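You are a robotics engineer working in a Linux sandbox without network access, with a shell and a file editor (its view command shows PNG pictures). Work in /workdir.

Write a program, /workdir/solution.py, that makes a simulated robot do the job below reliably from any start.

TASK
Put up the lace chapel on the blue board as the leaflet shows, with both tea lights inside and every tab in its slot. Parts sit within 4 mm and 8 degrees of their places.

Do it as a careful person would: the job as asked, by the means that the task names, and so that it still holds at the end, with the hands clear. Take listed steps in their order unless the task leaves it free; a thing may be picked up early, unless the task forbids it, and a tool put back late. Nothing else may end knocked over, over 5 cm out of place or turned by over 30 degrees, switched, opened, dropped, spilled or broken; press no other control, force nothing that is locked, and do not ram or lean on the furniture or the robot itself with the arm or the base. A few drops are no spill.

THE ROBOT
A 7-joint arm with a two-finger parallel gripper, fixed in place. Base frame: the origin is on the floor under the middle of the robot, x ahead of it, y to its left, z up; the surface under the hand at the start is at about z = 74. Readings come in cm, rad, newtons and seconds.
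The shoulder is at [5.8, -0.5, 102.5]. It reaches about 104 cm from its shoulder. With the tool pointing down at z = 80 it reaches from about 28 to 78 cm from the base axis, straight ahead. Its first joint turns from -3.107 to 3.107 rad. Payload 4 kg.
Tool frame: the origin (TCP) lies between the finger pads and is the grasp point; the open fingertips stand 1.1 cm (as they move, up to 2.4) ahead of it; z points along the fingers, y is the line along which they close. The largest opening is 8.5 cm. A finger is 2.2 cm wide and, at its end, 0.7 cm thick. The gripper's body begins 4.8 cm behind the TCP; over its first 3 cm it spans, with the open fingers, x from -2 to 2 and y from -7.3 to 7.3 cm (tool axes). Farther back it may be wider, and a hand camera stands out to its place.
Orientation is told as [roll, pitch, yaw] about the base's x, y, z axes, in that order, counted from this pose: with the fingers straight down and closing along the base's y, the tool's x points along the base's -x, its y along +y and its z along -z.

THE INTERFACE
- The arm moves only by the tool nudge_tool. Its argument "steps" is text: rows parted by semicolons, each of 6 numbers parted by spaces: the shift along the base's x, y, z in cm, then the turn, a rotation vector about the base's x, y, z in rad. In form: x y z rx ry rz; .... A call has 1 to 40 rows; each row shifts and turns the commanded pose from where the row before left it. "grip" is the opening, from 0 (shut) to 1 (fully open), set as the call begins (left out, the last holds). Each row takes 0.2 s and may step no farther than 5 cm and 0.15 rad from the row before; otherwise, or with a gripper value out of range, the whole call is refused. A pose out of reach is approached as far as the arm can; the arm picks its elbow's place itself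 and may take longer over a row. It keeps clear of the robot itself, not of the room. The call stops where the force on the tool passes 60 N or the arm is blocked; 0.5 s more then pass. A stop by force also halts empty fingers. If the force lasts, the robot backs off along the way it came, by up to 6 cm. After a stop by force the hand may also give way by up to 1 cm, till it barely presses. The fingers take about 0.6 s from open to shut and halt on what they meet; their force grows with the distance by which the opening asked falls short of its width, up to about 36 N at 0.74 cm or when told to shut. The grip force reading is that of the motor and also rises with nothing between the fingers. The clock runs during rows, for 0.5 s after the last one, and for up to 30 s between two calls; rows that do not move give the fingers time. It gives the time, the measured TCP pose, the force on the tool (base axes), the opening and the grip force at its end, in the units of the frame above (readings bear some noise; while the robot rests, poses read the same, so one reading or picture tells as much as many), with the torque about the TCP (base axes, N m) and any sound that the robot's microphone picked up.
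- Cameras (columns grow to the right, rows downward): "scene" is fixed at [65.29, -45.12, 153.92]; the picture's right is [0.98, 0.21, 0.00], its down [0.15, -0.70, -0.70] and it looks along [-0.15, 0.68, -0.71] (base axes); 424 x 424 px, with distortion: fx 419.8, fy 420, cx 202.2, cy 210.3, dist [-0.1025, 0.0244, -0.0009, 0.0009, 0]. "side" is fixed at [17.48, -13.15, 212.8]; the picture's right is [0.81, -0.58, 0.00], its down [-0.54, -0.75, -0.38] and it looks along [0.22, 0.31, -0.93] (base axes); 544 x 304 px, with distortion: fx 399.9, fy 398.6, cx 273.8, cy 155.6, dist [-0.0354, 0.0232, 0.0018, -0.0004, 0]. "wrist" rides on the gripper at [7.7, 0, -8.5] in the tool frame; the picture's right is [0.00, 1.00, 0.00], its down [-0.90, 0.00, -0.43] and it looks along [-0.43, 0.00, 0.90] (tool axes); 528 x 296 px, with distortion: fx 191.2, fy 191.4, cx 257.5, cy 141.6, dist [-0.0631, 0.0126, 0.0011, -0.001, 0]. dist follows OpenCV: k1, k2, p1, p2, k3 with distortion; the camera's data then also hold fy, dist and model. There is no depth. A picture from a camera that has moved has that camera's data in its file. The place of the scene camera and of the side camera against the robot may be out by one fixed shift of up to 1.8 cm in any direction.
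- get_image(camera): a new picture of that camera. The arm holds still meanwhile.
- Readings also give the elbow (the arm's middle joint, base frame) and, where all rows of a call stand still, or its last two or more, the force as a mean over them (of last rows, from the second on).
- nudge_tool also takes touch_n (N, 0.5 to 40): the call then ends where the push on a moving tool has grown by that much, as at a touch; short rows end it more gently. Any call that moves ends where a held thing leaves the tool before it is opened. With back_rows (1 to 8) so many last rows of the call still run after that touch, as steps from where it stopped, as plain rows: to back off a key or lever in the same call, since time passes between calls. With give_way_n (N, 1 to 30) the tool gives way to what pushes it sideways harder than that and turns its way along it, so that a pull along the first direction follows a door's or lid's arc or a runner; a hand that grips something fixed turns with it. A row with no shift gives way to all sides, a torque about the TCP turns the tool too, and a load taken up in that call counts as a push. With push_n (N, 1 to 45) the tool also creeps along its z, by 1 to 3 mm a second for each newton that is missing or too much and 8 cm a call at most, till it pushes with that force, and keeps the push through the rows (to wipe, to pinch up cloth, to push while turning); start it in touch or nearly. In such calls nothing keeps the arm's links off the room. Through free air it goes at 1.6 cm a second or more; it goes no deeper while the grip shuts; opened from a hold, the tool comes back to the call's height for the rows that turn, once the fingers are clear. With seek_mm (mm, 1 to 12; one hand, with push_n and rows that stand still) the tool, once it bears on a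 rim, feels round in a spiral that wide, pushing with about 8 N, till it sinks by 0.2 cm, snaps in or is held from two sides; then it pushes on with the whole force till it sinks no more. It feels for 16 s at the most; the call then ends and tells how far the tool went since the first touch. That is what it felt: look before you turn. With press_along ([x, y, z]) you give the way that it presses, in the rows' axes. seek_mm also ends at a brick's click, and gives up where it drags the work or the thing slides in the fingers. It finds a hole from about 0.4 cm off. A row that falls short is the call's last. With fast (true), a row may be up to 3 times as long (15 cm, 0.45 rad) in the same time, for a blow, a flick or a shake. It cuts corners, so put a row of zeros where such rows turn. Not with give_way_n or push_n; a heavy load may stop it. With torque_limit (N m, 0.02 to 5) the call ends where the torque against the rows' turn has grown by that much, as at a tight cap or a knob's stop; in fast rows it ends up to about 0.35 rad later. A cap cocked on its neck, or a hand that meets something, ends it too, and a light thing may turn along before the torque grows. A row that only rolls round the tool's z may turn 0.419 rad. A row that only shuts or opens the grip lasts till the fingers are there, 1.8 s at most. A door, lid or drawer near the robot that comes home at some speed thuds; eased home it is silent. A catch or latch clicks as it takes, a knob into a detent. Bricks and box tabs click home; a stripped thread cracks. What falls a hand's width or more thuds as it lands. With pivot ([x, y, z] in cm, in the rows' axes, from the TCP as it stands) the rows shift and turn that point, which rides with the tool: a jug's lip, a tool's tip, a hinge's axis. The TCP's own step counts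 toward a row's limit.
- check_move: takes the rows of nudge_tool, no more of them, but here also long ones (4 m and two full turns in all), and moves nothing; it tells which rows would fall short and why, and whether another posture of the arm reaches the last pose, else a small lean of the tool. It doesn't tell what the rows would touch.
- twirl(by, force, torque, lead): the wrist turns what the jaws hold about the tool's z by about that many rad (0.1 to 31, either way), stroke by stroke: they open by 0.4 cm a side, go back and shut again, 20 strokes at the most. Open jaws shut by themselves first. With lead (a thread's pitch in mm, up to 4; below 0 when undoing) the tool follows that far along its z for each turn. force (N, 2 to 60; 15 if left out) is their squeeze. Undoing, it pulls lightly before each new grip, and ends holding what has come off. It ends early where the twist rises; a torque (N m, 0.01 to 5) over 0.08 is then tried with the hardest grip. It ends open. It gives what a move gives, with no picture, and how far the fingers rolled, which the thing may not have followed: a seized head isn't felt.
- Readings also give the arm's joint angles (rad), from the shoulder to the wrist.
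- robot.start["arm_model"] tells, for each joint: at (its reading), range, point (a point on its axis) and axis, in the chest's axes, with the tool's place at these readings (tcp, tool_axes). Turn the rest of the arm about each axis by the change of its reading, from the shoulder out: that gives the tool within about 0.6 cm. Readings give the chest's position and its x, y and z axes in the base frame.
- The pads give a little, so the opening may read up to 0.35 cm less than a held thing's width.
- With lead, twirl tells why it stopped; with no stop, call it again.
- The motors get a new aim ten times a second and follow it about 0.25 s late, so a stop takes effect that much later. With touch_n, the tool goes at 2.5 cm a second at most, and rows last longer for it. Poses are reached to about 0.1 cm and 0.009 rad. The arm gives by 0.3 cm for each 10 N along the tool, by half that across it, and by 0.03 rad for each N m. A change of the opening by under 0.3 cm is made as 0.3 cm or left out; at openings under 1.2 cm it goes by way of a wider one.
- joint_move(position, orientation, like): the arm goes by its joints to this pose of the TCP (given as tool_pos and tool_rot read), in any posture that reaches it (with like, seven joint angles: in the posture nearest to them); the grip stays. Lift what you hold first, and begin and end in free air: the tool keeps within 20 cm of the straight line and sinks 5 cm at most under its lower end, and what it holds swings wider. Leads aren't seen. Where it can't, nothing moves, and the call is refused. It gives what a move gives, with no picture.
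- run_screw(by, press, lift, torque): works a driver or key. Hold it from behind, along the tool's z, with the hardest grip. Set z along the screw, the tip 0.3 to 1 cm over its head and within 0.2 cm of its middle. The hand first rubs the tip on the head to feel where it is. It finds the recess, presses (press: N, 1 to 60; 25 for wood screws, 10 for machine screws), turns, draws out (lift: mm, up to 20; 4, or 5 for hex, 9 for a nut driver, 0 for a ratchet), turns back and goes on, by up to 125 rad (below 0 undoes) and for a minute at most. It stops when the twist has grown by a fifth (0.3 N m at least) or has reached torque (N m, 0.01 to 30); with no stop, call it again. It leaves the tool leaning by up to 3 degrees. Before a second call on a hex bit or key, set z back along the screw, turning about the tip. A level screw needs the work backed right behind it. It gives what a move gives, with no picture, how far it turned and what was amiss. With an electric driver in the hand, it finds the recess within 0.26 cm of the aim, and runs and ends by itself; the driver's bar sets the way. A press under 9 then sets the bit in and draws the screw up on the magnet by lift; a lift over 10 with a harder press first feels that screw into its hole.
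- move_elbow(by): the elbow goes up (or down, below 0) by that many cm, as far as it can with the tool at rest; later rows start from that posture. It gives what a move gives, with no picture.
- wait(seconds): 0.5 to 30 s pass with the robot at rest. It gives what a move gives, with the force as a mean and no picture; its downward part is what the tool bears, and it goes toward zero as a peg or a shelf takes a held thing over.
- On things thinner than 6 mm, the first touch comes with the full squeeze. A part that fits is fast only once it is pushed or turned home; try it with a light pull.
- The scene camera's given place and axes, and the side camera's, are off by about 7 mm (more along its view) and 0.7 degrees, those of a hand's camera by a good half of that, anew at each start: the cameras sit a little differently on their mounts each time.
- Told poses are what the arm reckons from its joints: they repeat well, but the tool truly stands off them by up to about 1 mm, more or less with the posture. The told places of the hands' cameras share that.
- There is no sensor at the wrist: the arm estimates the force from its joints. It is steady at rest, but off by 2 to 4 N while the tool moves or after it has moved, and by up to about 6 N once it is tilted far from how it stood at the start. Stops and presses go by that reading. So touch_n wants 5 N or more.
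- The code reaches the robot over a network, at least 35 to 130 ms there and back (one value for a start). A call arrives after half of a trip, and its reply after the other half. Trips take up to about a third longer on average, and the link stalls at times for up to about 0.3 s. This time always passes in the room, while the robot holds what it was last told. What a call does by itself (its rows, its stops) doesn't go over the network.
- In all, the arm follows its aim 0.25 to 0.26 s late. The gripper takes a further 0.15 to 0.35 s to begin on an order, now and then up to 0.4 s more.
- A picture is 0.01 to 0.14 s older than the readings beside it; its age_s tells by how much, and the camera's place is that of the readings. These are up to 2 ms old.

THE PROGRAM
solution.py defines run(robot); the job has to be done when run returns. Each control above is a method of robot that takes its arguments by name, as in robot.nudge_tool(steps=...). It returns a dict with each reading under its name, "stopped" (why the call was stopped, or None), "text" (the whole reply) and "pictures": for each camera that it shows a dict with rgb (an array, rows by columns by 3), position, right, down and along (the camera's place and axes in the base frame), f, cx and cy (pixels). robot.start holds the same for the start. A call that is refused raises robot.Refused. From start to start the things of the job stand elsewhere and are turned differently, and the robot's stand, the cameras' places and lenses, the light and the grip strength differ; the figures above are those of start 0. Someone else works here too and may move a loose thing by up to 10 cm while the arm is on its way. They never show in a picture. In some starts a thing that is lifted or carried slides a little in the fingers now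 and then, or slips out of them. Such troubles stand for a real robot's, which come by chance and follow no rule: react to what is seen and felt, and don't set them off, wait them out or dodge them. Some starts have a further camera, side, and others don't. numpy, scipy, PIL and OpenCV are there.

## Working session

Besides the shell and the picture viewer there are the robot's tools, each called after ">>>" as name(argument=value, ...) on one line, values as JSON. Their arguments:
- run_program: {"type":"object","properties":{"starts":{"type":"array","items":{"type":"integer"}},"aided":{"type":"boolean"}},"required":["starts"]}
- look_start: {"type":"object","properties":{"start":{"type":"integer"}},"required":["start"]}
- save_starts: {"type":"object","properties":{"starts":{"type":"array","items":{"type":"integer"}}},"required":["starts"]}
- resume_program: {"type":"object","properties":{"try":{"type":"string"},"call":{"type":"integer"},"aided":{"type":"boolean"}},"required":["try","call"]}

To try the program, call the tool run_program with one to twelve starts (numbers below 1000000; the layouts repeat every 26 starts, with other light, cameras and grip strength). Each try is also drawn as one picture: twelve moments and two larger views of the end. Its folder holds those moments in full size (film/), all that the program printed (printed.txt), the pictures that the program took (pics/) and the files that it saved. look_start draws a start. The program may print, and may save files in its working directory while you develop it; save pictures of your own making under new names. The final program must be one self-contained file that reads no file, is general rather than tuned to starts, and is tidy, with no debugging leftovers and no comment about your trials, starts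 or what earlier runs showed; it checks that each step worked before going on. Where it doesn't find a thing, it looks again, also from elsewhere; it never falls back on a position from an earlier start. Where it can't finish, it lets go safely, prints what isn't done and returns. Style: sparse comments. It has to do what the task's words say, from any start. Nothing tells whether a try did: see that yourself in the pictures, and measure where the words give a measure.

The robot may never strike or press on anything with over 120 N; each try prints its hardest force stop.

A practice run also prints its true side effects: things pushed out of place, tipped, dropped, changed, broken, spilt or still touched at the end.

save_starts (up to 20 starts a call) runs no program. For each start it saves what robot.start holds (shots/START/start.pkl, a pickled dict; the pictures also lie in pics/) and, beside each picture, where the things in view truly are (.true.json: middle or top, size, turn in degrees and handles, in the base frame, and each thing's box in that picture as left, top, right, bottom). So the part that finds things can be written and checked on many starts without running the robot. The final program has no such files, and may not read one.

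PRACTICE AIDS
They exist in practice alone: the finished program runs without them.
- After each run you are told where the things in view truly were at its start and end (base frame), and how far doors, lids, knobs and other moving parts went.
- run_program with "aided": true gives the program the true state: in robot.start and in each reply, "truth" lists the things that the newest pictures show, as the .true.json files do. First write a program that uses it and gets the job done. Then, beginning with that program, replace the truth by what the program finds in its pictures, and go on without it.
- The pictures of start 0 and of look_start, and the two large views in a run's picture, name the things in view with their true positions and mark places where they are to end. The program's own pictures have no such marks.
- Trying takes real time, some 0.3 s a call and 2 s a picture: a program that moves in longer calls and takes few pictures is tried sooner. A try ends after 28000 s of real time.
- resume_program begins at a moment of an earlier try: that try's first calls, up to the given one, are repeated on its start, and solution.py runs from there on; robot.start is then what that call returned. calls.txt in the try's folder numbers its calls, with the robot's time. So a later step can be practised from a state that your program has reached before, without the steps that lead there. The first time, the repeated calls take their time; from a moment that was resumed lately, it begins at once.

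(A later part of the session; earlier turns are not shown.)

```bash
cd /workdir && cat src/40_job.py
```

```text
# ---------------------------------------------------------------- choosing grasps

# The tool's pose in the held part's frame, the widths shut and open, how far the hand comes and goes along its
# fingers, a cost, where the hand stands as it shuts, if the part only then swings into that pose, and whether it
# merely nips the side of a leaning panel.
Grip = namedtuple('Grip', 'pose width opening run cost onset nip', defaults=(0, 0, np.eye(4), False))
SCOOP_LEANS = (0, 0.45, -0.45)
# Where the fingertips hold a sloping side from its lower edge, and how far that side is off the upright.
EAVES = {'roof': ((0, 3.3, 1.65), PI / 4), 'spire': ((0, 2.85, 1.55), 0.46)}
# Tilts in which a part can be let go on the table, each with the cost of ending there; roof and spire fall upright.
TABLE_RESTS = {'tea light': [(0, 2), (PI / 2, np.inf)], 'spire': [(0, 2), (0.4, 5), (1.87, np.inf)],
               'roof': [(0, 2), (1.15, 8)]}


def jaw(kind):
    """A part's width between the pads, and the opening that goes round it."""
    return {'tea light': (3.55, 5.2), 'spire': (1.45, 3.2)}.get(kind, (THICK, 1.3))


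def closing(kind, width):
    """The openings to ask for in turn; a hard or sudden squeeze spoils a tea light, or a panel held by its edges."""
    tender = kind == 'tea light' or kind in PANELS and width > THICK
    return [width + 0.3, width - 0.02, width - 0.35] if tender else [0]


def symmetries(kind):
    count = {'tea light': 16, 'spire': 4}.get(kind, 2)
    return np.array([turn(2 * PI * i / count * Z) for i in range(count)])


@lru_cache(None)
def grasps(kind):
    """Tool poses in a part's frame, and a cost for each."""
    poses, costs = [], []
    for lean in np.radians([*np.arange(-45, 46, 7.5), -3.5, 3.5]):
        dip = 1.1 * abs(np.sin(lean))
        if kind == 'tea light':
            tips = [(-np.sin(lean), 0.55 + dip, 0, 0)]
        elif kind == 'spire':
            tips = [(-0.8 * np.sin(lean), 6.9 + 0.4 * dip, yaw, 0) for yaw in np.arange(0.5, 4) * PI / 8]
        elif kind == 'roof':
            tips = [(-np.sin(lean), 5.05 + dip, 0, 0)]
        else:
            offsets = {'long wall': (0, 1.5, 3), 'fence': (0, 0.8, 1.6), 'fir': (0, 0.5, 1)}.get(kind, (0, 1))
            depths = {min(depth, HEIGHT[kind] - TAB - 0.45 - dip) for depth in (3.9, 3.2, 2.5, 1.8)}
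            tips = [(x - 0.46 * depth * np.sin(lean), HEIGHT[kind] - depth, 0,
                     0.6 * abs(x) + 1.5 * (max(depths) - depth))
                    for x in {sign * x for x in offsets for sign in (1, -1)} for depth in depths]
        for x, z, yaw, cost in tips:
            G = turn(yaw * Z) @ shift([x, 0, z]) @ turn(lean * Y) @ DOWN @ shift(-tip_length(jaw(kind)[0]) * Z)
            inside = carry(inv(G), cloud(kind))
            if (inside[:, 2] > -3.5 - np.clip(abs(inside[:, 0]) - 2.5, 0, 4)).all():
                poses.append(G)
                costs.append(cost + 2 * abs(lean) + 2 * lean ** 2)
    return np.array(poses), np.array(costs)


def crowding(room):
    return 2 * np.maximum(0, 1.2 - room) ** 2 + 60 * np.maximum(0, 0.4 - room)


class Access:
    """What it costs to have the hand at one place in each grasp, depending on which neighbours stand there."""

    def __init__(self, spot, fixed, changing):
        self.poses = spot.pose @ symmetries(spot.kind)[:, None] @ grasps(spot.kind)[0]
        self.shape, poses = self.poses.shape[:2], self.poses.reshape(-1, 4, 4)
        corners = np.array([(10.2, 0, -9, 1), (8.5, 0, -14.4, 1), (-6.5, 0, -8.4, 1)])
        self.base = (20 * np.maximum(0, np.maximum(strain(poses), strain(raised(poses, 5))))
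                     + 0.3 * np.maximum(0, strain(raised(poses, 15))) + awkwardness(poses)
                     + 10 * np.maximum(0, TABLE + DECK + 1.5 - (poses[:, 2] @ corners.T).min(1)))
        usable = self.base < self.base.min() + 40

        def room(thing):
            points = carry(thing.pose, cloud(thing.kind))
            points = points[norm((points - spot.pose[:3, 3])[:, :2], axis=1) < 25]
            if thing.kind == 'spire':
                points = np.concatenate([points - d * Z for d in range(0, 9)])
            distances = np.zeros(len(poses))
            distances[usable] = clearance(poses[usable], jaw(spot.kind)[1], points)
            return distances - (thing.kind == 'leaflet')

        self.room = np.min([room(thing) for thing in fixed if thing is not spot.root], 0)
        self.rooms = {thing: room(thing) for thing in changing if thing is not spot}
        self.costs = lru_cache(None)(self.costs)

    def costs(self, present):
        room = np.min([self.room] + [self.rooms[thing] for thing in present if thing in self.rooms], 0)
        return (self.base + crowding(room)).reshape(self.shape)


def plan(parts, seats, fixed):
    """The next transfer in the easiest order for a step: the part, the grip, its seat and its turn there."""
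    picks = {part: Access(part, fixed, parts) for part in parts}
    puts = {seat: Access(seat, fixed + parts, seats) for seat in seats}

    @lru_cache(None)
    def best(left, filled):
        options = []
        for part, seat in product(parts, seats):
            if part in left and seat not in filled and part.kind == seat.kind:
                pick, put = picks[part].costs(left), puts[seat].costs(filled)
                total = pick.min(0) + put.min(0) + grasps(part.kind)[1]
                g = total.argmin()
                i = pick[:, g].argmin()
                alike = puts[seat].poses[:, g, :, 0] @ picks[part].poses[i, g, :, 0] * (part.kind == 'tea light')
                first, second = symmetries(part.kind)[[i, (put[:, g] - alike).argmin()]]
                grip = Grip(first @ grasps(part.kind)[0][g], *jaw(part.kind), cost=total[g])
                neighbours = sum(norm(other.pose[:3, 3] - part.pose[:3, 3]) < 4 for other in [*left, *fixed]
                                 if other.kind in PANELS) - 1
                options.append((total[g] + 2 * (neighbours > 1) + best(left - {part}, filled | {seat})[0],
                                part, grip, seat, second @ first.T))
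        return min(options, key=itemgetter(0), default=(0,))

    trace('plan cost %.1f' % best(frozenset(parts), frozenset())[0])
    return best(frozenset(parts), frozenset())[1:]


def pinches(kind):
    """Grips across a panel's edges, from every side, to several depths, and also a little askew."""
    pad = np.array(list(product(np.linspace(-1.1, 1.1, 45), [0], np.linspace(-2.2, 0, 45))))
    styles = [(0.2, 0), (0.4, 0), (0.7, 0), (1.1, 0), (0.2, 0.22), (0.2, -0.22)]
    for (width, spot), angle, (depth, skew) in product(PINCHES[kind], np.radians(np.arange(9, 360, 18)), styles):
        frame = shift([spot, 0, HEIGHT[kind] / 2]) @ turn(PI / 2 * Y) if kind == 'long wall' else shift(spot * Z)
        R = turn(angle * X) @ turn(PI / 2 * Z) @ DOWN
        levels = pad @ R[1, :3] * np.sign(R[1, 2])
        contact = pad[abs(levels.max() - levels - depth - abs(skew) * width / 2 + 0.07) < 0.08].mean(0)
        G = frame @ turn(skew * Z) @ shift(0.07 * np.sign(R[1, 2]) * Y) @ R @ shift(-tip_length(width) * Z - contact)
        if clearance(G, width + 1.4, cloud(kind))[0] > 0.3 and abs(R[1, 2]) > 3 * abs(skew):
            yield Grip(G, width, width + 1.4, 5, 4 + 0.4 * norm(frame[:3, 3] - middle(kind)) + 15 * abs(skew)
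                       + (2.7 - 1.5 * R[1, 2] ** 2) / depth + 20 * (kind == 'fir' and spot == TAB))


def aslant(end, lean, depth, slant):
    """A grip by the faces at a sheet's end, with the fingers aslant to them as they shut."""
    edge, aside = (tip_length(THICK) - depth) * Z, depth * np.tan(slant) / 2 + 0.15 * np.sign(slant)
    return Grip(shift(end) @ turn(lean * Y) @ DOWN @ shift(-edge), THICK, 2.5, 5, 11 - 3 * depth + 4 * abs(slant),
                shift(edge) @ turn(slant * X) @ shift(aside * Y - edge))


def scoops(kind):
    """Grips in which one finger reaches under a lying panel's end."""
    for lean, depth, slant in product(SCOOP_LEANS, (1.1, 1.7), (-0.62, -0.35, 0.35, 0.62)):
        reach = outline(kind) @ turn(lean * Y)[:3, 2]
        yield aslant(outline(kind)[reach > reach.max() - 0.01].mean(0), lean, depth, slant)


def sideways(kind, side, lean, z, depth):
    """The tool's pose for a grip by the faces at a panel's side."""
    half = np.array(PANELS[kind])
    x = np.interp(z + 0.5, half[:, 1], half[:, 0]) - depth
    return shift([side * x, 0, z]) @ turn(side * lean * Y) @ DOWN @ shift(-tip_length(THICK) * Z)


def nips(kind):
    """Grips in which one finger reaches in behind a leaning panel from the side."""
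    heights = middle(kind)[2] + [-0.45, 0.55, 2.3][:int(HEIGHT[kind] / 3)]
    slants, depths = (-0.7, -0.45, 0.45, 0.7), (0.25, 0.65)
    for side, lean, z, slant, depth in product((1, -1), (0.5, 0.65, 0.85), heights, slants, depths):
        G, contact = sideways(kind, side, lean, z, depth), shift((z + 0.5) * Z)
        onset = inv(G) @ contact @ turn(slant * X) @ inv(contact) @ G
        if clearance([G @ onset @ shift(-d * Z) for d in range(5)], 3.2, cloud(kind)).min() > 0.1:
            yield Grip(G, THICK, 3.2, 5, 38 - 3 * depth - 15 * lean, onset, True)


def leans(T):
    return 0.55 < T[2, 2] < 0.94 and abs(T[2, 0]) < 0.2


def scooping(grip):
    return not np.allclose(grip.onset, np.eye(4))


@lru_cache(None)
def rescue_grips(kind):
    """Grips for a part in any attitude."""
    width, opening = jaw(kind)
    tip, usual = shift(tip_length(width) * Z), list(zip(*grasps(kind)))
    if kind in PANELS:
        for side, lean, z, depth in product((1, -1), (0.78, 1), np.arange(2.6, HEIGHT[kind] - 0.8), (1.2, 2)):
            usual.append((sideways(kind, side, lean, z, depth), 9 - 1.5 * depth))
        for side in (1, -1):
            usual.append((shift([side * max(0, PANELS[kind][-1][0] - 0.7), 0, HEIGHT[kind] - 2]) @ DOWN @ inv(tip), 7))
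    else:
        usual += [(G @ tip @ turn(lean * Y) @ inv(tip) @ shift(-0.6 * Z), cost + 3)
                  for G, cost in usual for lean in (-0.2, 0.2) if G[2, 2] > -0.8]
        if kind == 'tea light':
            usual += [(shift(1.8 * Z) @ DOWN @ G, cost) for G, cost in usual]
        elif kind == 'spire':
            usual += [(shift(7.8 * Z) @ turn(lean * Y) @ DOWN @ shift([x, 0, depth]) @ inv(tip), 8 - 3 * depth)
                      for lean, x, depth in product((0.95, 1.2, 1.45, 1.7), (0, 0.5), (0.5, 0.8))]
    grips = [Grip(G, width, opening, 5, cost) for G, cost in usual]
    if kind in EAVES:
        spot, slope = EAVES[kind]
        grips += [Grip(shift(spot) @ turn(slope * X) @ turn(lean * Y) @ shift(-tip_length(THICK) * Z), THICK, 1.3, 5, 6)
                  for lean in (0, 0.5, -0.5)]
    if kind == 'roof':
        grips += [aslant(HEIGHT[kind] * Z, 0, 1.4, slant) for slant in (0.12, 0.24, 0.36)]
    return grips + [*scoops(kind), *nips(kind), *pinches(kind)] if kind in PANELS else grips


def enclosing(poses, opening, points):
    """Whether any of the points lies between the pads at each pose."""
    centre, half = (tip_length(opening) - 2) * Z, [1.1, opening / 2, 2]
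    return np.array([(abs(carry(inv(T), points) - centre) < half).all(1).any() for T in poses], bool)


def effort(poses, width, opening, things):
    """What it costs to take or leave a part at each of these poses, coming and going along the fingers."""
    stages = [poses @ shift(-d * Z) for d in (0, 2.5, 5)]
    stages += [raised(stages[-1], 5), raised(poses, 1.4), raised(poses, 3)]
    tilt = np.arccos(np.clip(-poses[:, 2, 2], -1, 1))
    plates = [thing for thing in things if thing.kind in PLATES]
    floor = np.min([headroom(poses, size, plates) for size in (width, opening)], 0)
    costs = (20 * np.max([strain(stage).clip(0) for stage in stages], 0) + awkwardness(poses)
             + 2 * tilt ** 2 + 100 * (tilt > 1.25) - 300 * floor.clip(None, 0))
    usable = costs < 60
    points = clouds([thing for thing in things if thing.kind not in PLATES])
    points = points[norm(points - poses[:, :3, 3].mean(0), axis=1) < 14 + 2.5 * (points[:, 2] - TABLE)]
    costs[usable] += crowding(np.min([clearance(stage[usable], opening, points) for stage in stages]
                                     + [clearance(poses[usable], width, points)], 0))
    usable[usable] = ~enclosing(poses[usable], opening, points)
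    return np.where(usable, costs, 1000)


def efforts(kind, T, grips, things, taking):
    """The effort for a part at one pose, for each of its turns and each grip."""
    blocks = []
    for (width, opening), group in groupby(grips, itemgetter(1, 2)):
        tools = T @ symmetries(kind)[:, None] @ [grip.pose @ grip.onset if taking else grip.pose for grip in group]
        opening = opening if taking else loosened(width, opening)
        blocks.append(effort(tools.reshape(-1, 4, 4), width, opening, things).reshape(tools.shape[:2]))
    return np.concatenate(blocks, 1) + [1000 * (grip.nip and taking and not leans(T)) for grip in grips]


def loosened(width, opening):
    return 1.3 if width == THICK else opening


def overhangs(kind, things):
    """Places on the decks where a panel can lie with its end over the edge, ready to be scooped."""
    tree, grips, options = KDTree(clouds([thing for thing in things if thing.kind not in PLATES])), [*scoops(kind)], []
    for plate, side, lean in product([thing for thing in things if thing.kind in PLATES], range(4), SCOOP_LEANS):
        out, half = np.roll(PLATES[plate.kind], side)
        lying = turn(PI / 2 * Z) @ turn(PI / 2 * X) @ turn(-lean * Y) @ shift(-middle(kind))
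        inset = max(0.6, carry(lying, outline(kind))[:, 0].max() - 2.6)
        for along in np.linspace(2.5 - half, half - 2.5, int(half)):
            spot = turn(side * PI / 2 * Z) @ shift([out - inset, along, DECK + THICK / 2])
            place = Thing('deck', spot @ lying, plate)
            if tree.query(carry(place.pose, cloud(kind)))[0].min() > 1:
                cost = (efforts(kind, place.pose, grips, things, True) + [grip.cost for grip in grips]).min()
                options.append((cost - 0.3 * min(8, tree.query(carry(place.pose, middle(kind)))[0]), place))
    chosen = []
    for cost, place in sorted(options, key=itemgetter(0)):
        if cost < 60 and all(apart(kind, place.pose, other.pose) > 5 for other in chosen):
            chosen.append(place)
    return chosen[:10]


def shunning(poses, tried):
    return sum(8 * (norm(poses - T, axis=(-2, -1)) < 1.2) for T in tried)


def plan_rescue(part, rests, things, shunned):
    """The first transfer in the easiest chain that takes a part to a seat of its own, by way of other resting places.
    Each rest is a place and what it costs to end there; the shunned tool poses have been tried."""
    kind, turns, grips = part.kind, symmetries(part.kind), rescue_grips(part.kind)
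    own = np.array([grip.cost for grip in grips])
    loose = np.array([grip.width != THICK for grip in grips]) * (1000 if kind == 'fir' else 30)
    tools = part.pose @ turns[:, None] @ [grip.pose for grip in grips]
    upright = abs(part.pose[2, 1]) < 0.15
< truncated lines 274-716 >
...0.0, across=0.0, height=0.0):
            return seat.pose @ shift([along, across, height]) @ twist @ inv(self.hold)

        foot, spots, felt = (self.hold @ inv(twist))[:3, 3], offsets(self.grip), []
        aside, slid = 0.35 + abs(np.array(spots)[:, 1]).max(), 0
        self.descend(self.reach(plate, inv(plate.pose) @ tool(0, 0, TAB), 5), 4)
        self.sight(plate, [arm.look()], seat.local[:3, 3])
        arm.follow([tool(0, 0, TAB + 4)])
        left = self.lower(tool(), foot, TAB + 0.45, 0.35)
        trace('TRY', seat.kind, 0, 0, 'left %.2f' % left)
        while left > 0.7:
            if not spots:
                raise Trouble(f'the {seat.kind} does not go into its slot')
            if len(felt) % 6 == 0:
                # The deck beside the slot tells how far the panel has slid in the fingers.
                arm.follow([raised(arm.aim, TAB + 0.7)], pace=0.5, free=False)
                self.sight(plate, [arm.look()], seat.local[:3, 3])
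                arm.follow([tool(0, aside, left + TAB + 0.4)])
                excess = arm.press(tool(0, aside, TAB), foot, 1.0)
                trace('SLID %.2f' % excess)
                self.hold, slid = inv(tool(0, 0, excess)) @ seat.pose @ twist, slid + excess
            along, across = spots.pop(0)
            arm.follow([raised(arm.aim, tool(0, 0, TAB + 0.3)[2, 3] - arm.aim[2, 3])], pace=0.5, free=False)
            arm.follow([tool(along, across, TAB + 0.45)], free=False)
            left = arm.press(tool(along, across), foot)
            felt.append((left, across))
            trace('TRY', seat.kind, round(along, 2), round(across, 2), 'left %.2f' % left)
            if len(felt) == 5 and slid > 0.2:
                # A panel that slides may also turn, which takes its tab along the slot.
                spots = [(side * far, min(felt)[1]) for far in np.arange(0.2, 0.9, 0.12) for side in (1, -1)] + spots
        return left < 0.25 or not felt

    def set_down(self, place, twist):
        arm, plate = self.arm, place.base
        if plate:
            self.descend(self.reach(plate, place.local @ twist @ inv(self.hold), 6), 3)
            self.sight(plate, [arm.look()], place.local[:3, 3])
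        else:
            self.descend(self.go_over(place.pose @ twist @ inv(self.hold), 6), 3)
        goal = place.pose @ twist @ inv(self.hold)
        arm.follow([raised(goal, 3)])
        self.lower(goal, self.hold[:3, 3], *((1.3, 0.2) if self.held.kind in PANELS else (0.7, 1.5)))
        trace('SET', place.kind, 'left %.2f' % (arm.pose[2, 3] - goal[2, 3]))

    def let_go(self, pose):
        """Opens the fingers and draws them clear; the part is taken to be at this pose."""
        arm, part, grip = self.arm, self.held, self.grip
        part.base, part.local, self.held, arm.least_opening = None, pose, None, 0
        self.things.append(part)
        with suppress(Trouble):
            arm.follow([raised(arm.aim, max(0, arm.pose[2, 3] - arm.aim[2, 3]))], free=False)
        with suppress(Trouble):
            arm.grip(loosened(grip.width, grip.opening))
            if part.kind == 'roof' and 0.2 < pose[2, 2] < 0.6:
                # The loose fingers tip a roof that stands on one eave over its balance.
                arm.follow([shift(-2.5 * pose[:3, 2]) @ arm.aim], pace=0.5, free=False)
            clear = arm.aim @ shift(-grip.run * Z)
            arm.follow(column(clear, clear[2, 3] + 6 - grip.run), pace=1.5)

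    def put(self, place, twist):
        """Takes the held part to a place; it counts as seated there once that has been felt or seen."""
        part = self.held
        sure = (self.insert if place.kind in PANELS else self.set_down)(place, twist)
        self.let_go(place.pose @ twist)
        if self.grip.run:
            return
        if part.kind not in PANELS:
            views = [self.arm.look()]
            if part.kind != 'tea light':
                views += self.look_at(carry(part.pose, middle(part.kind)), 5)
            self.sight(self.board, views, place.local[:3, 3])
            sure = self.gauge(part, views)
        part.astray = not (sure and self.settle(part))

    def gauge(self, part, views):
        """Measures a loose part's pose, for roof and spire also the tilt; tells whether the part was seen."""
        part.base, part.local = None, part.pose
        seen = self.sight(part, views)
        if seen and part.kind != 'tea light':
            part.local = refine(views, part.kind, part.pose, prior=0.1, free=ANY).pose
        return seen

    def settle(self, part):
        """Notes the seat that a part is in, if any; tells whether it stands as the usual grasps expect it."""
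        kind, T = part.kind, part.pose
        tolerance = (0.22, 0.05) if kind in PANELS else (0.3, 0.065 if kind == 'spire' else 0.09)
        for seat in free_seats(self.things, [kind]):
            twist, error = seat_error(seat, T)
            if norm(error[:3]) < 2: trace('CHECK', kind, error[:3].round(2), np.degrees(error[3:]).round(1))
            if (norm(error.reshape(2, 3), axis=1) < tolerance).all():
                part.base, part.local = seat, twist if kind in PANELS else inv(seat.pose) @ T
                return True
        if kind in PANELS or T[2, 2] < 0.95 or abs(T[2, 3] - TABLE) > 0.3:
            return False
        part.local = flat(*T[:2, 3], np.arctan2(T[1, 0], T[0, 0]), TABLE)
        return True

    def search_for(self, part):
        """Finds a part anew, however it may lie; a faint sighting counts once other views bear it out."""
        kind, views, sightings = part.kind, [], []
        part.base, part.local = None, part.pose
        others = [thing for thing in self.things if thing is not part]
        start = centre = carry(part.pose, middle(kind))
        for distance, stations in zip((26, 31, 23, 28, 34), OVERVIEWS * 3):
            views = views[-8:] + self.look_at(centre, 8, distance) or self.look_round(stations)
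            for thing in others:
                if not thing.base and thing.kind in (*PLATES, 'roof', 'spire') and away(thing.pose, shift(centre)) < 25:
                    self.sight(thing, views, support=5)
            keep(self, part, views, centre, [part.pose] + sightings)
            score, T = find_fallen(views, self.first_views, kind, others, centre, 18, [part.pose] + sightings)
            trace('FOUND %.2f' % score, repr((kind, T.round(3).tolist())))
            if score > 1.1 or score > 0.7 and any(apart(kind, T, other) < 1 for other in sightings):
                part.local = grounded(kind, T, others)
                if norm((carry(T, middle(kind)) - centre)[:2]) < 8:
                    return
            elif score <= 0.7:
                T, views = find_fallen(self.look_round(stations), self.first_views, kind, others, start, 50)[1], []
            sightings += [T] * bool(views)
            centre = carry(T, middle(kind))
        raise Lost(f'the {kind} is not to be found')

    def bare_spot(self):
        """The roomiest place on the table that is in easy reach."""
        grid = np.array([(x, y, TABLE) for x in range(0, 90, 2) for y in range(-80, 80, 2)])
        room = np.minimum(KDTree(clouds(self.things)[:, :2]).query(grid[:, :2])[0], -outside(self.area, grid[:, :2]))
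        ease = room.clip(None, 9) - 0.15 * abs(norm((grid - SHOULDER)[:, :2], axis=1) - 50)
        return shift(grid[ease.argmax()])

    def rests(self, kind, things):
        """Where a part can be left, each place with the cost of ending there."""
        rests = [(seat, 0 if seat.base is self.board else 4) for seat in free_seats(self.things, [kind])]
        if kind in PANELS:
            return rests + [(place, np.inf) for place in overhangs(kind, things)]
        spot = self.bare_spot()
        for tilt, value in TABLE_RESTS[kind]:
            T = raised(turn(tilt * X), -carry(turn(tilt * X), cloud(kind))[:, 2].min())
            rests += [(Thing('table', spot @ turn(yaw * Z) @ T), value) for yaw in np.arange(8) * PI / 4]
        return rests

    def slide(self, part, stroke):
        arm = self.arm
        self.descend(self.go_over(stroke[0], 5, 0), 3)
        if lies_flat(part):
            height = self.lower(stroke[0], tip_length(0) * Z, 0.8, 0.5)
            if height < 1:
                arm.follow([raised(T, height - 0.15) for T in stroke], pace=0.5, touch=12, free=False)
        elif not arm.follow(stroke[:1], touch=6) or away(stroke[0], arm.pose) < 0.3:
            arm.follow(stroke[1:], touch=6)
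        trace('slid', gap(stroke[-1], arm.pose).round(2), arm.force)
        arm.follow(column(arm.aim, arm.aim[2, 3] + 5), pace=1.5)

    def rescue(self, part, shunned, limit):
        """Finds a stray part and, unless it stands properly, retrieves it."""
        self.search_for(part)
        part.astray = not self.settle(part)
        return not part.astray or self.retrieve(part, shunned, limit)

    def retrieve(self, part, shunned, limit):
        """Takes a part one move nearer to a seat, in any grip, unless that costs more than the limit."""
        save(self)
        others = [thing for thing in self.things if thing is not part]
        grip, place, twist = plan_rescue(part, self.rests(part.kind, others), others, shunned)
        cost, *stroke = plan_slide(part, others, self.area, shunned) if grip.cost > 50 else [np.inf]
        if min(grip.cost, cost + 25) > limit:
            return False
        if cost + 25 < grip.cost:
            trace('PUSH', cost, lies_flat(part), gap(stroke[0], stroke[-1]).round(2), stroke[0][:3, 2].round(2))
            shunned.append(stroke[-1])
            part.astray = True
            self.slide(part, stroke)
            return True
        shunned.append(part.pose @ grip.pose)
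        goal = part.pose @ grip.pose @ grip.onset
        way = [goal @ shift(-grip.run * Z), goal]
        self.descend(self.go_over(way[0], 3, grip.opening), 0)
        self.seize(part, grip, way)
        snap(self.arm, 'lifted')
        self.put(place, twist)
        return True

    def give_up_load(self, dropped):
        """Empties the hand after a mishap: a part that is still held goes back to where it was taken."""
        arm, part = self.arm, self.held
        if not dropped:
            with suppress(Trouble):
                goal = part.pose @ inv(self.hold)
                self.descend(self.go_over(goal, 6), 4)
                self.lower(goal, self.hold[:3, 3], TAB + 0.45, 0.35)
        T = arm.pose @ self.hold
        self.let_go(raised(T, min(0, TABLE + DECK - carry(T, hull(part.kind))[:, 2].min())))

    def transfer(self, parts, shunned, limit):
        """Takes one of the parts from where it stands ready to the board, unless that costs more than the limit
        or would hem in a stray part."""
        litter = clouds([thing for thing in self.things if thing.astray])
        seats = [seat for seat in free_seats(self.things, {part.kind for part in parts})
                 if seat.base is self.board and (norm((litter - seat.pose[:3, 3])[:, :2], axis=1) > 7).all()]
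        if not seats:
            return False
        part, grip, seat, twist = plan(parts, seats, [thing for thing in self.things if thing not in parts])
        trace('==', part.kind, xyt(part.pose), 'to', xyt(seat.local), 'grasp', grip.pose[:3, 3].round(1), 'lean %.0f cost %.1f' % (np.degrees(np.arccos(min(1, -grip.pose[2, 2]))), grip.cost))
        if grip.cost > limit:
            return False
        if strain(raised(part.pose @ grip.pose, LIFT)) > 0.7:
            self.search_for(part)
            part.astray = not self.settle(part)
            return self.retrieve(part, shunned, min(limit, CRAMPED))
        self.pick(part, grip)
        self.put(seat, twist)
        return True

    def complete(self, kinds):
        """Does one step of the leaflet: stray parts first, easy moves before cramped ones."""
        shunned, mishaps = [], 0
        for _ in range(50):
            strays = [thing for thing in self.things if thing.astray]
            ready = [thing for thing in self.things
                     if thing.kind in kinds and thing.root is not self.board and not thing.astray]
            if not strays and not ready:
                return
            save(self)
            try:
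                if not any(any(self.rescue(part, shunned, limit) for part in strays)
                           or ready and self.transfer(ready, shunned, limit - 25 if strays else np.inf)
                           for limit in (EASY, CRAMPED)):
                    break
            except Trouble as trouble:
                trace('TROUBLE', trouble, xyt(self.arm.pose), self.arm.pose[2, 3])
                if self.held:
                    self.give_up_load(isinstance(trouble, Dropped))
                mishaps += 3 if isinstance(trouble, Lost) else 1
                if mishaps >= 12:
                    raise
        raise Trouble(f'the hand cannot get the {(strays + ready)[0].kind} to its place')

    def review(self):
        """Looks whether the parts that a knock could shift are still in their places; tells whether all are."""
        views = self.look_at(carry(self.board.pose, 7 * Z), 7, 30)
        self.sight(self.board, views)
        for kind in ('fence', 'fir'):
            odd = find_fallen(views, self.first_views, kind, self.things, self.board.pose[:3, 3])[1]
            spare = overlap(views, kind, odd) > 0.3
            trace('spare', kind, '%.2f' % overlap(views, kind, odd))
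            mark_evidence(views, kind, [thing for thing in self.things if thing.kind != kind])
            for part in [thing for thing in self.things if thing.kind == kind]:
                part.astray = absent(views, part) or spare and away(*[odd, part.pose] @ shift(middle(kind))) < 8
        for part in [thing for thing in self.things if thing.kind in ('roof', 'spire')]:
            part.astray = not (self.gauge(part, views) and self.settle(part))
        return not any(thing.astray for thing in self.things)

    def build(self):
        for kinds in STEPS:
            self.complete(kinds)
        repairs = 0
        while not self.review() and repairs < 3:
            self.complete(HEIGHT)
            repairs += 1

    def finish(self):
        """Empties the hand, takes it clear and tells what is not done."""
        with suppress(Trouble, self.arm.robot.Refused):
            if self.held:
                self.give_up_load(False)
            self.arm.follow(column(self.arm.aim, TABLE + 34))
        snap(self.arm, 'end')
        done = [thing.kind for thing in self.things if thing.root is self.board and not thing.astray]
        left = Counter(kind for kind, *_ in SEATS['board']) - Counter(done)
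        missing = ', '.join(f'{count} x {kind}' for kind, count in left.items())
        print(f'Not in place: {missing}' if missing else 'The chapel is up.')


def run(robot):
    job = Job(robot)
    try:
        job.survey()
        job.build()
    except (Trouble, robot.Refused) as trouble:
        print('Stopped:', trouble)
    job.finish()
```

```bash
cd /workdir && sed -n 400,720p src/40_job.py
```

```text
        cells.insert(0, before[cells[0]])
    spots = [ends[0, :2], *grid.data[cells[1:-1]], ends[1, :2]]
    yaws = [np.arctan2(T[1, 0] - T[0, 1], T[0, 0] + T[1, 1]) for T in np.array(poses) @ hold]

    @lru_cache(None)
    def lowest(i, j):
        options = np.array([flat(*spots[i], yaws[j], TABLE + DECK + h) @ inv(hold) for h in np.arange(2, 14, 0.25)])
        distances = norm(points[:, :2] - spots[i], axis=1)
        under = points[distances < 3.4, 2].max(initial=TABLE)
        lack = np.max([1 - clearance(options, jaw('tea light')[0], points[distances < 30]), (strain(options) - 0.4) / 2,
                       under + 1.1 - (options @ hold)[:, 2, 3]], 0).clip(0)
        return options[lack.argmin()] if lack.min() < 0.4 else None

    # The hand turns on the way, at its end or at its beginning.
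    even = np.linspace(0, 1, 2 * max(len(spots), len(yaws)))
    early, late = (2 * even).clip(0, 1), (2 * even - 1).clip(0, 1)
    timings = np.transpose([(even, early, late), (even, late, early)], (1, 2, 0)) * [len(spots) - 1, len(yaws) - 1]
    paths = [[lowest(*step) for step in np.unique(timing, axis=0)] for timing in timings.round().astype(int)]
    path = min([path for path in paths if all(T is not None for T in path)], default=[],
               key=lambda path: sum((T[2, 3] - TABLE) ** 2 * (0.3 + away(T, U)) for T, U in zip(path, path[1:])))
    return [raised(T, max(A[2, 3], B[2, 3]) - T[2, 3]) for A, B in zip(path, path[1:]) for T in (A, B)]


class Job:
    def __init__(self, robot):
        self.arm = Arm(robot)
        self.things, self.first_views = [], []
        self.board = self.area = None
        self.held = self.hold = self.grip = None

    def occupant(self, seat):
        return next((thing for thing in self.things if thing.base is seat), None)

    def empty_slots(self, plate):
        litter = clouds([thing for thing in self.things if thing.astray])
        return [seat for seat in plate.seats if seat.kind in PANELS and not self.occupant(seat)
                and (norm(litter - seat.pose[:3, 3], axis=1) > 2).all()]

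    def room_along(self, path, points):
        room = min(clearance(path, 5.2, points).min(), headroom(np.array(path), 5.2, []).min())
        if self.held:
            body = cloud(self.held.kind)
            low, high = body.min(0) - 2.5 * Z, body.max(0)
            for T in path:
                local = carry(inv(T @ self.hold), points)
                room = min(room, norm(local - np.clip(local, low, high), axis=1).min(),
                           carry(T @ self.hold, body)[:, 2].min() - TABLE)
        return room

    def cross(self, goal, above):
        """Rises, and crosses to a pose over the goal; gives the way down from there."""
        points, start, routes = clouds(self.things), self.arm.aim, []
        if self.held and self.held.kind == 'tea light':
            path = low_way([start, *swing(start, goal, self.arm.angles[4:]), goal], self.hold, self.things, self.area)
            trace('low way', path and np.round([(T @ self.hold)[2, 3] - TABLE for T in path[::2]], 1))
            if path:
                down = column(goal, max(path[-1][2, 3], goal[2, 3] + min(above, 4)))[::-1]
                self.arm.follow(path + down[:1])
                return down
        for top in np.arange(max(goal[2, 3] + above, TABLE + 18), max(goal[2, 3] + above + 1, TABLE + 50), 2):
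            up, down = column(start, top), column(goal, top)[::-1]
            across = [up[-1]] + swing(up[-1], down[0], self.arm.angles[4:]) + [down[0]]
            routes.append((self.room_along(across, points), up[1:-1] + across, down))
            if routes[-1][0] > 2.5:
                break
        _, path, down = max(routes, key=itemgetter(0))
        trace('go over z %.1f room %.1f strain %.1f' % (down[0][2, 3], max(r[0] for r in routes), strain(np.array(path + down)).max()))
        self.arm.follow(path)
        self.arm.lift_elbow()
        return down

    def go_over(self, goal, above=0, opening=None):
        """Crosses to a pose over the goal, once more if the arm winds itself up on the way; gives the way down."""
        down = None
        with suppress(Short):
            down = self.cross(goal, above)
        if not down or self.arm.wound:
            self.arm.straighten()
            down = self.cross(goal, above)
        if opening is not None and abs(opening - self.arm.opening) > 0.2:
            self.arm.grip(opening)
        return down

    def descend(self, down, height):
        """Follows a way down to a height over its end."""
        end = column(down[-1], down[-1][2, 3] + height)[-1]
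        self.arm.follow([T for T in down if end[2, 3] + 0.5 < T[2, 3] < self.arm.aim[2, 3]] + [end])

    def survey(self):
        arm, views, calibrated = self.arm, [], False
        for stations in OVERVIEWS:
            views += self.look_round(stations)
            missing = self.identify(views, [self.board] * calibrated)
            if self.board and not calibrated:
                calibrated = any(self.calibrate() for _ in range(3))
                for view in views:
                    view.pose = view.told @ arm.mount
                missing = self.identify(views, [self.board] * calibrated)
            if calibrated and not missing:
                break
        else:
            raise Trouble('not found: ' + ', '.join(missing or ["the board's slots"]))
        for rack in [thing for thing in self.things if thing.seats and thing is not self.board]:
            self.inspect(rack, views)
        self.mark_area()
        self.first_views = views
        for kind in HEIGHT:
            mark_evidence(views, kind, self.things)

    def mark_area(self):
        """Notes the stretch of table on which the things of the job stand."""
        near = [thing for thing in self.things
                if thing.kind != 'leaflet' or norm(thing.pose[:3, 3] - self.board.pose[:3, 3]) < 40]
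        points = clouds(near)[:, :2]
        self.area = points[ConvexHull(points).vertices]

    def look_round(self, stations):
        views = []
        self.arm.follow(column(self.arm.aim, TABLE + 38), opening=0)
        for station in stations:
            with suppress(self.arm.robot.Refused):
                self.arm.unwind(overview(*station))
                views.append(self.arm.look())
        return views

    def look_at(self, point, count, distance=26):
        views = []
        for station in viewpoints(point, clouds(self.things), count, distance):
            with suppress(Trouble):
                self.go_over(station)
                views.append(self.arm.look())
        return views

    def identify(self, views, known=()):
        """Finds everything in the views; gives the kinds that are missing."""
        self.things = [*known] + [Thing('leaflet', T) for score, T in detect(views, 'leaflet', (45, 0), 90, 4)
                                  if score > 0.38 and unit(T[:2, 3]) @ T[:2, 1] > 0.4]
        missing = []
        for kind, count, least in WANTED[len(known):]:
            found = detect(views, kind, (40, 0), 85, count + 4)
            trace(kind, [(round(score, 2), xyt(T).tolist()) for score, T in found if self.vacant(T[:3, 3])][:count + 1])
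            found = [T for score, T in found if score > least and self.vacant(T[:3, 3]) and norm(T[:2, 3]) < 105]
            missing += [kind] * (len(found) < count)
            self.things += [Thing(kind, refine(views, kind, T).pose) for T in found[:count]]
        self.board = next((thing for thing in self.things if thing.kind == 'board'), None)
        self.things += [Thing(seat.kind, np.eye(4), seat) for rack in self.things if rack is not self.board
                        for seat in rack.seats]
        trace([(t.kind, xyt(t.pose).tolist()) for t in self.things if not t.base])
        return missing

    def inspect(self, rack, views):
        """Settles a rack's place, and which end is which, from close by."""
        near = self.look_at(rack.pose[:3, 3] + 4 * Z, 4, 32)
        for view in near:
            view.hide([carry(thing.pose, hull(thing.kind)) for thing in self.things if thing.kind in ('roof', 'spire')])
        T = detect(near or views, rack.kind, rack.pose[:2, 3], 12)[0][1]
        fit = refine(near or views, rack.kind, T)
        trace('inspect', rack.kind, xyt(inv(rack.pose) @ T), xyt(fit.pose), np.round(fit[1:], 2))
        rack.local = fit.pose

    def vacant(self, point, but=None):
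        for thing in self.things:
            if thing is not but and not thing.base:
                local, body = carry(inv(thing.pose), point)[:2], cloud(thing.kind)[:, :2]
                if (local > body.min(0) - 1).all() and (local < body.max(0) + 1).all():
                    return False
        return True

    def calibrate(self):
        """Measures the camera's mount against the board; tells whether that worked."""
        views, board, points = [], self.board, clouds(self.things)
        stations = [(0, 24, 0), (0, 11, -2.1), (0, 11, -1), (-7, 16, -0.5), (0, 11, 0), (7, 16, 0.5), (0, 11, 1),
                    (0, 11, 2.1)]
        for x, height, spin in stations:
            spot = carry(board.pose, [x, 0, height])
            T = shift(spot) @ turn((np.arctan2(spot[1], spot[0] - SHOULDER[0]) + PI + spin) * Z) @ DOWN
            T = next((U for U in column(T, TABLE + 36) if clearance(U, 1.3, points)[0] > 2.5), None)
            if T is not None:
                path = swing(self.arm.aim, T, self.arm.angles[4:]) + [T]
                self.arm.follow(path if clearance(path, 1.3, points).min() > 2.5 else self.go_over(T))
                self.arm.lift_elbow()
                views.append(self.arm.look())
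        T = detect(views, 'board', board.pose[:2, 3], 12)[0][1]
        fits = [calibrate(views, U, self.empty_slots(board)) for U in T @ symmetries('board')]
        share, mount, board.local = max(fits, key=itemgetter(0))
        trace('mount', gap(np.eye(4), mount).round(4), xyt(board.pose), 'shares', [round(float(f[0]), 2) for f in fits], len(views))
        if share > 0.55:
            self.arm.mount = mount
        return share > 0.55

    def screens(self, thing):
        """The bodies that may hide a thing's edges."""
        screens = [carry(other.pose, hull(other.kind)) for other in self.things if other is not thing
                   and other.kind in (HEIGHT if thing.kind in PLATES else ('roof', 'spire'))]
        if self.held:
            body = hull(self.held.kind)
            screens.append(carry(self.arm.pose @ self.hold, np.r_[body, body - 1.5 * Z]))
        return screens

    def sight(self, thing, views, focus=None, support=0):
        """Updates a thing's pose from the views, also if it has been moved; tells whether it was seen."""
        if not views:
            return False
        kind, slots, old = thing.kind, self.empty_slots(thing), thing.pose
        for view in views:
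            view.hide(self.screens(thing))
        fit = refine(views, kind, old, slots, focus, (0.35, 0.25), 0.3)
        trace('sight', kind, 'n %d support %.1f share %.2f' % fit[1:], xyt(fit.pose), 'moved', xyt(inv(old) @ fit.pose))
        if fit.share < 0.65 or fit.count < 10:
            guesses = [old] + [min(T @ symmetries(kind), key=lambda U: norm(gap(old, U)[3:]))
                               for score, T in detect(views, kind, old[:2, 3], 12, 3, old[2, 3])
                               if score > 0.2 and (kind in PLATES or thing.base or self.vacant(T[:3, 3], thing))]
            others = [refine(views, kind, T, slots, focus) for T in guesses]
            trace('   others', [(xyt(f.pose).tolist(), np.round(f[1:], 2).tolist()) for f in others])
            fit = max([fit] + [other for other in others if other.support > 2.5 and other.count > fit.count + 3],
                      key=lambda option: option.count * option.share)
        if fit.share < 0.5 / len(views) ** 0.2 or fit.count < 10 or fit.support < support - 0.01:
            return False
        thing.local = inv(thing.base.pose) @ fit.pose if thing.base else fit.pose
        return True

    def locate(self, thing):
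        """Finds a thing from where the hand is, or else from elsewhere."""
        if self.sight(thing, [self.arm.look()]):
            return
        here, points, views = self.arm.aim, clouds(self.things), []
        stations = [here @ shift(side * 9 * Y) for side in (1, -1)] + viewpoints(thing.pose[:3, 3], points, 5, 38)
        for station in stations:
            if strain(station) < 0 and self.room_along([station], points) > 2.5:
                trace('ELSEWHERE')
                self.go_over(station)
                views = views[-3:] * (not self.held) + [self.arm.look()]
                if self.sight(thing, views, support=2.5):
                    return
        thing.astray = thing.kind not in PLATES
        raise Trouble(f'the {thing.kind} is not to be seen')

    def reach(self, thing, local, above, opening=None):
        """Brings the hand over a pose that rides on a thing, which may be moved meanwhile; gives the way down."""
        for _ in range(4):
            goal = thing.pose @ local
            hover = self.go_over(goal, above, opening)[0]
            self.locate(thing)
            if away(goal, thing.pose @ local) < 1.5:
                if away(hover, self.arm.aim) > 1:
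                    hover = self.go_over(thing.pose @ local, above)[0]
                return column(thing.pose @ local, hover[2, 3])[::-1]
            trace('MOVED', thing.kind, gap(goal, thing.pose @ local).round(2))
            if not self.held:
                break
        raise Trouble(f'the {thing.kind} was moved')

    def pick(self, part, grip):
        arm, root = self.arm, part.root if part.kind in PANELS else part
        down = self.reach(root, inv(root.pose) @ part.pose @ grip.pose, 9, grip.opening)
        hover = HEIGHT[part.kind] - grip.pose[2, 3] + 3.8
        self.descend(down, hover)
        seen = self.sight(root, [arm.look()], (inv(root.pose) @ part.pose)[:3, 3])
        goal = part.pose @ grip.pose
        if away(goal, down[-1]) > 1 or root is part and not seen:
            raise Trouble(f'the {root.kind} was moved')
        self.seize(part, grip, column(goal, goal[2, 3] + hover)[::-1])
        if root is not part and self.came_along(root, part.base.local[:3, 3]):
            if self.lower(goal, self.hold[:3, 3], TAB + 0.45, 0.2) < 0.8:
                self.let_go(part.pose)
                raise Trouble(f'the {part.kind} sticks in its rack')

    def came_along(self, rack, spot):
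        """Whether a rack has left the table with the panel that was drawn from it at this spot."""
        view = self.arm.look()
        view.hide(self.screens(rack))
        fit = refine([view], rack.kind, rack.pose, self.empty_slots(rack), spot, prior=0.1)
        down, up = [view.draw([carry(raised(rack.pose, height), hull(rack.kind))]) > 0 for height in (0, LIFT)]
        risen = ((view.layers['yellow'] > 0.5) == up)[(down != up) & ~view.hidden]
        trace('ALONG', rack.kind, np.round(fit[1:], 2), xyt(inv(rack.pose) @ fit.pose), risen.sum(), len(risen), self.arm.force)
        return fit.share < 0.7 and risen.sum() >= 0.25 * len(risen)

    def seize(self, part, grip, way):
        """Shuts the fingers on a part at the end of the way, and lifts it."""
        arm = self.arm
        arm.follow(way[:1])
        part.astray = True
        blocked = arm.follow(way[1:], touch=8) and away(way[-1], arm.pose) > 0.3
        scooped, openings = scooping(grip), closing(part.kind, grip.width)
        for opening in [] if blocked else openings:
            arm.grip(opening)
        if not blocked and scooped:
            trace('jam', arm.opening, arm.force)
            way = [shift(gap(way[-1] @ inv(grip.pose), part.pose)[:3] + 1.5 * Z) @ way[-1]]
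            arm.follow(way, pace=0.6, free=False)
        trace('gripped', arm.opening, gap(way[-1], arm.pose).round(3), arm.force, 'q', arm.angles)
        least = max(openings[-1] + 0.1, 0.7 * grip.width - 0.1)
        if not least < arm.opening < 1.08 * grip.width + 0.15:
            arm.grip(grip.opening)
            arm.follow(way[:1], pace=1.5)
            raise Trouble(f'the fingers did not get the {part.kind}')
        if part.kind in ('roof', 'spire') and not grip.run:
            self.sight(part, [arm.look()])
        slack = gap(np.eye(4), inv(arm.pose) @ part.pose @ grip.pose @ grip.onset) * (not scooped)
        self.hold = moved(np.eye(4), slack * (1 if part.kind == 'spire' else [1, 0, 1, 0, 1, 0])) @ inv(grip.pose)
        self.held, self.grip, arm.least_opening = part, grip, least
        self.things.remove(part)
        arm.follow([raised(arm.aim, LIFT)], pace=0.6, free=False)
        hook(self)

    def lower(self, goal, point, free, beyond):
        """Lowers the held part till it bears, with care from `free` over the goal on; gives the height that is left."""
        arm = self.arm
        if arm.follow([raised(goal, free)], pace=0.3, touch=5):
            arm.follow([raised(arm.aim, 0.4)])
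        return arm.press(goal, point, beyond)

    def insert(self, seat, twist):
        """Puts the held panel's tab into a slot, feeling round for it if need be; tells whether it surely went home."""
        arm, plate = self.arm, seat.base

        def tool(along=0.0, across=0.0, height=0.0):
            return seat.pose @ shift([along, across, height]) @ twist @ inv(self.hold)

        foot, spots, felt = (self.hold @ inv(twist))[:3, 3], offsets(self.grip), []
        aside, slid = 0.35 + abs(np.array(spots)[:, 1]).max(), 0
```

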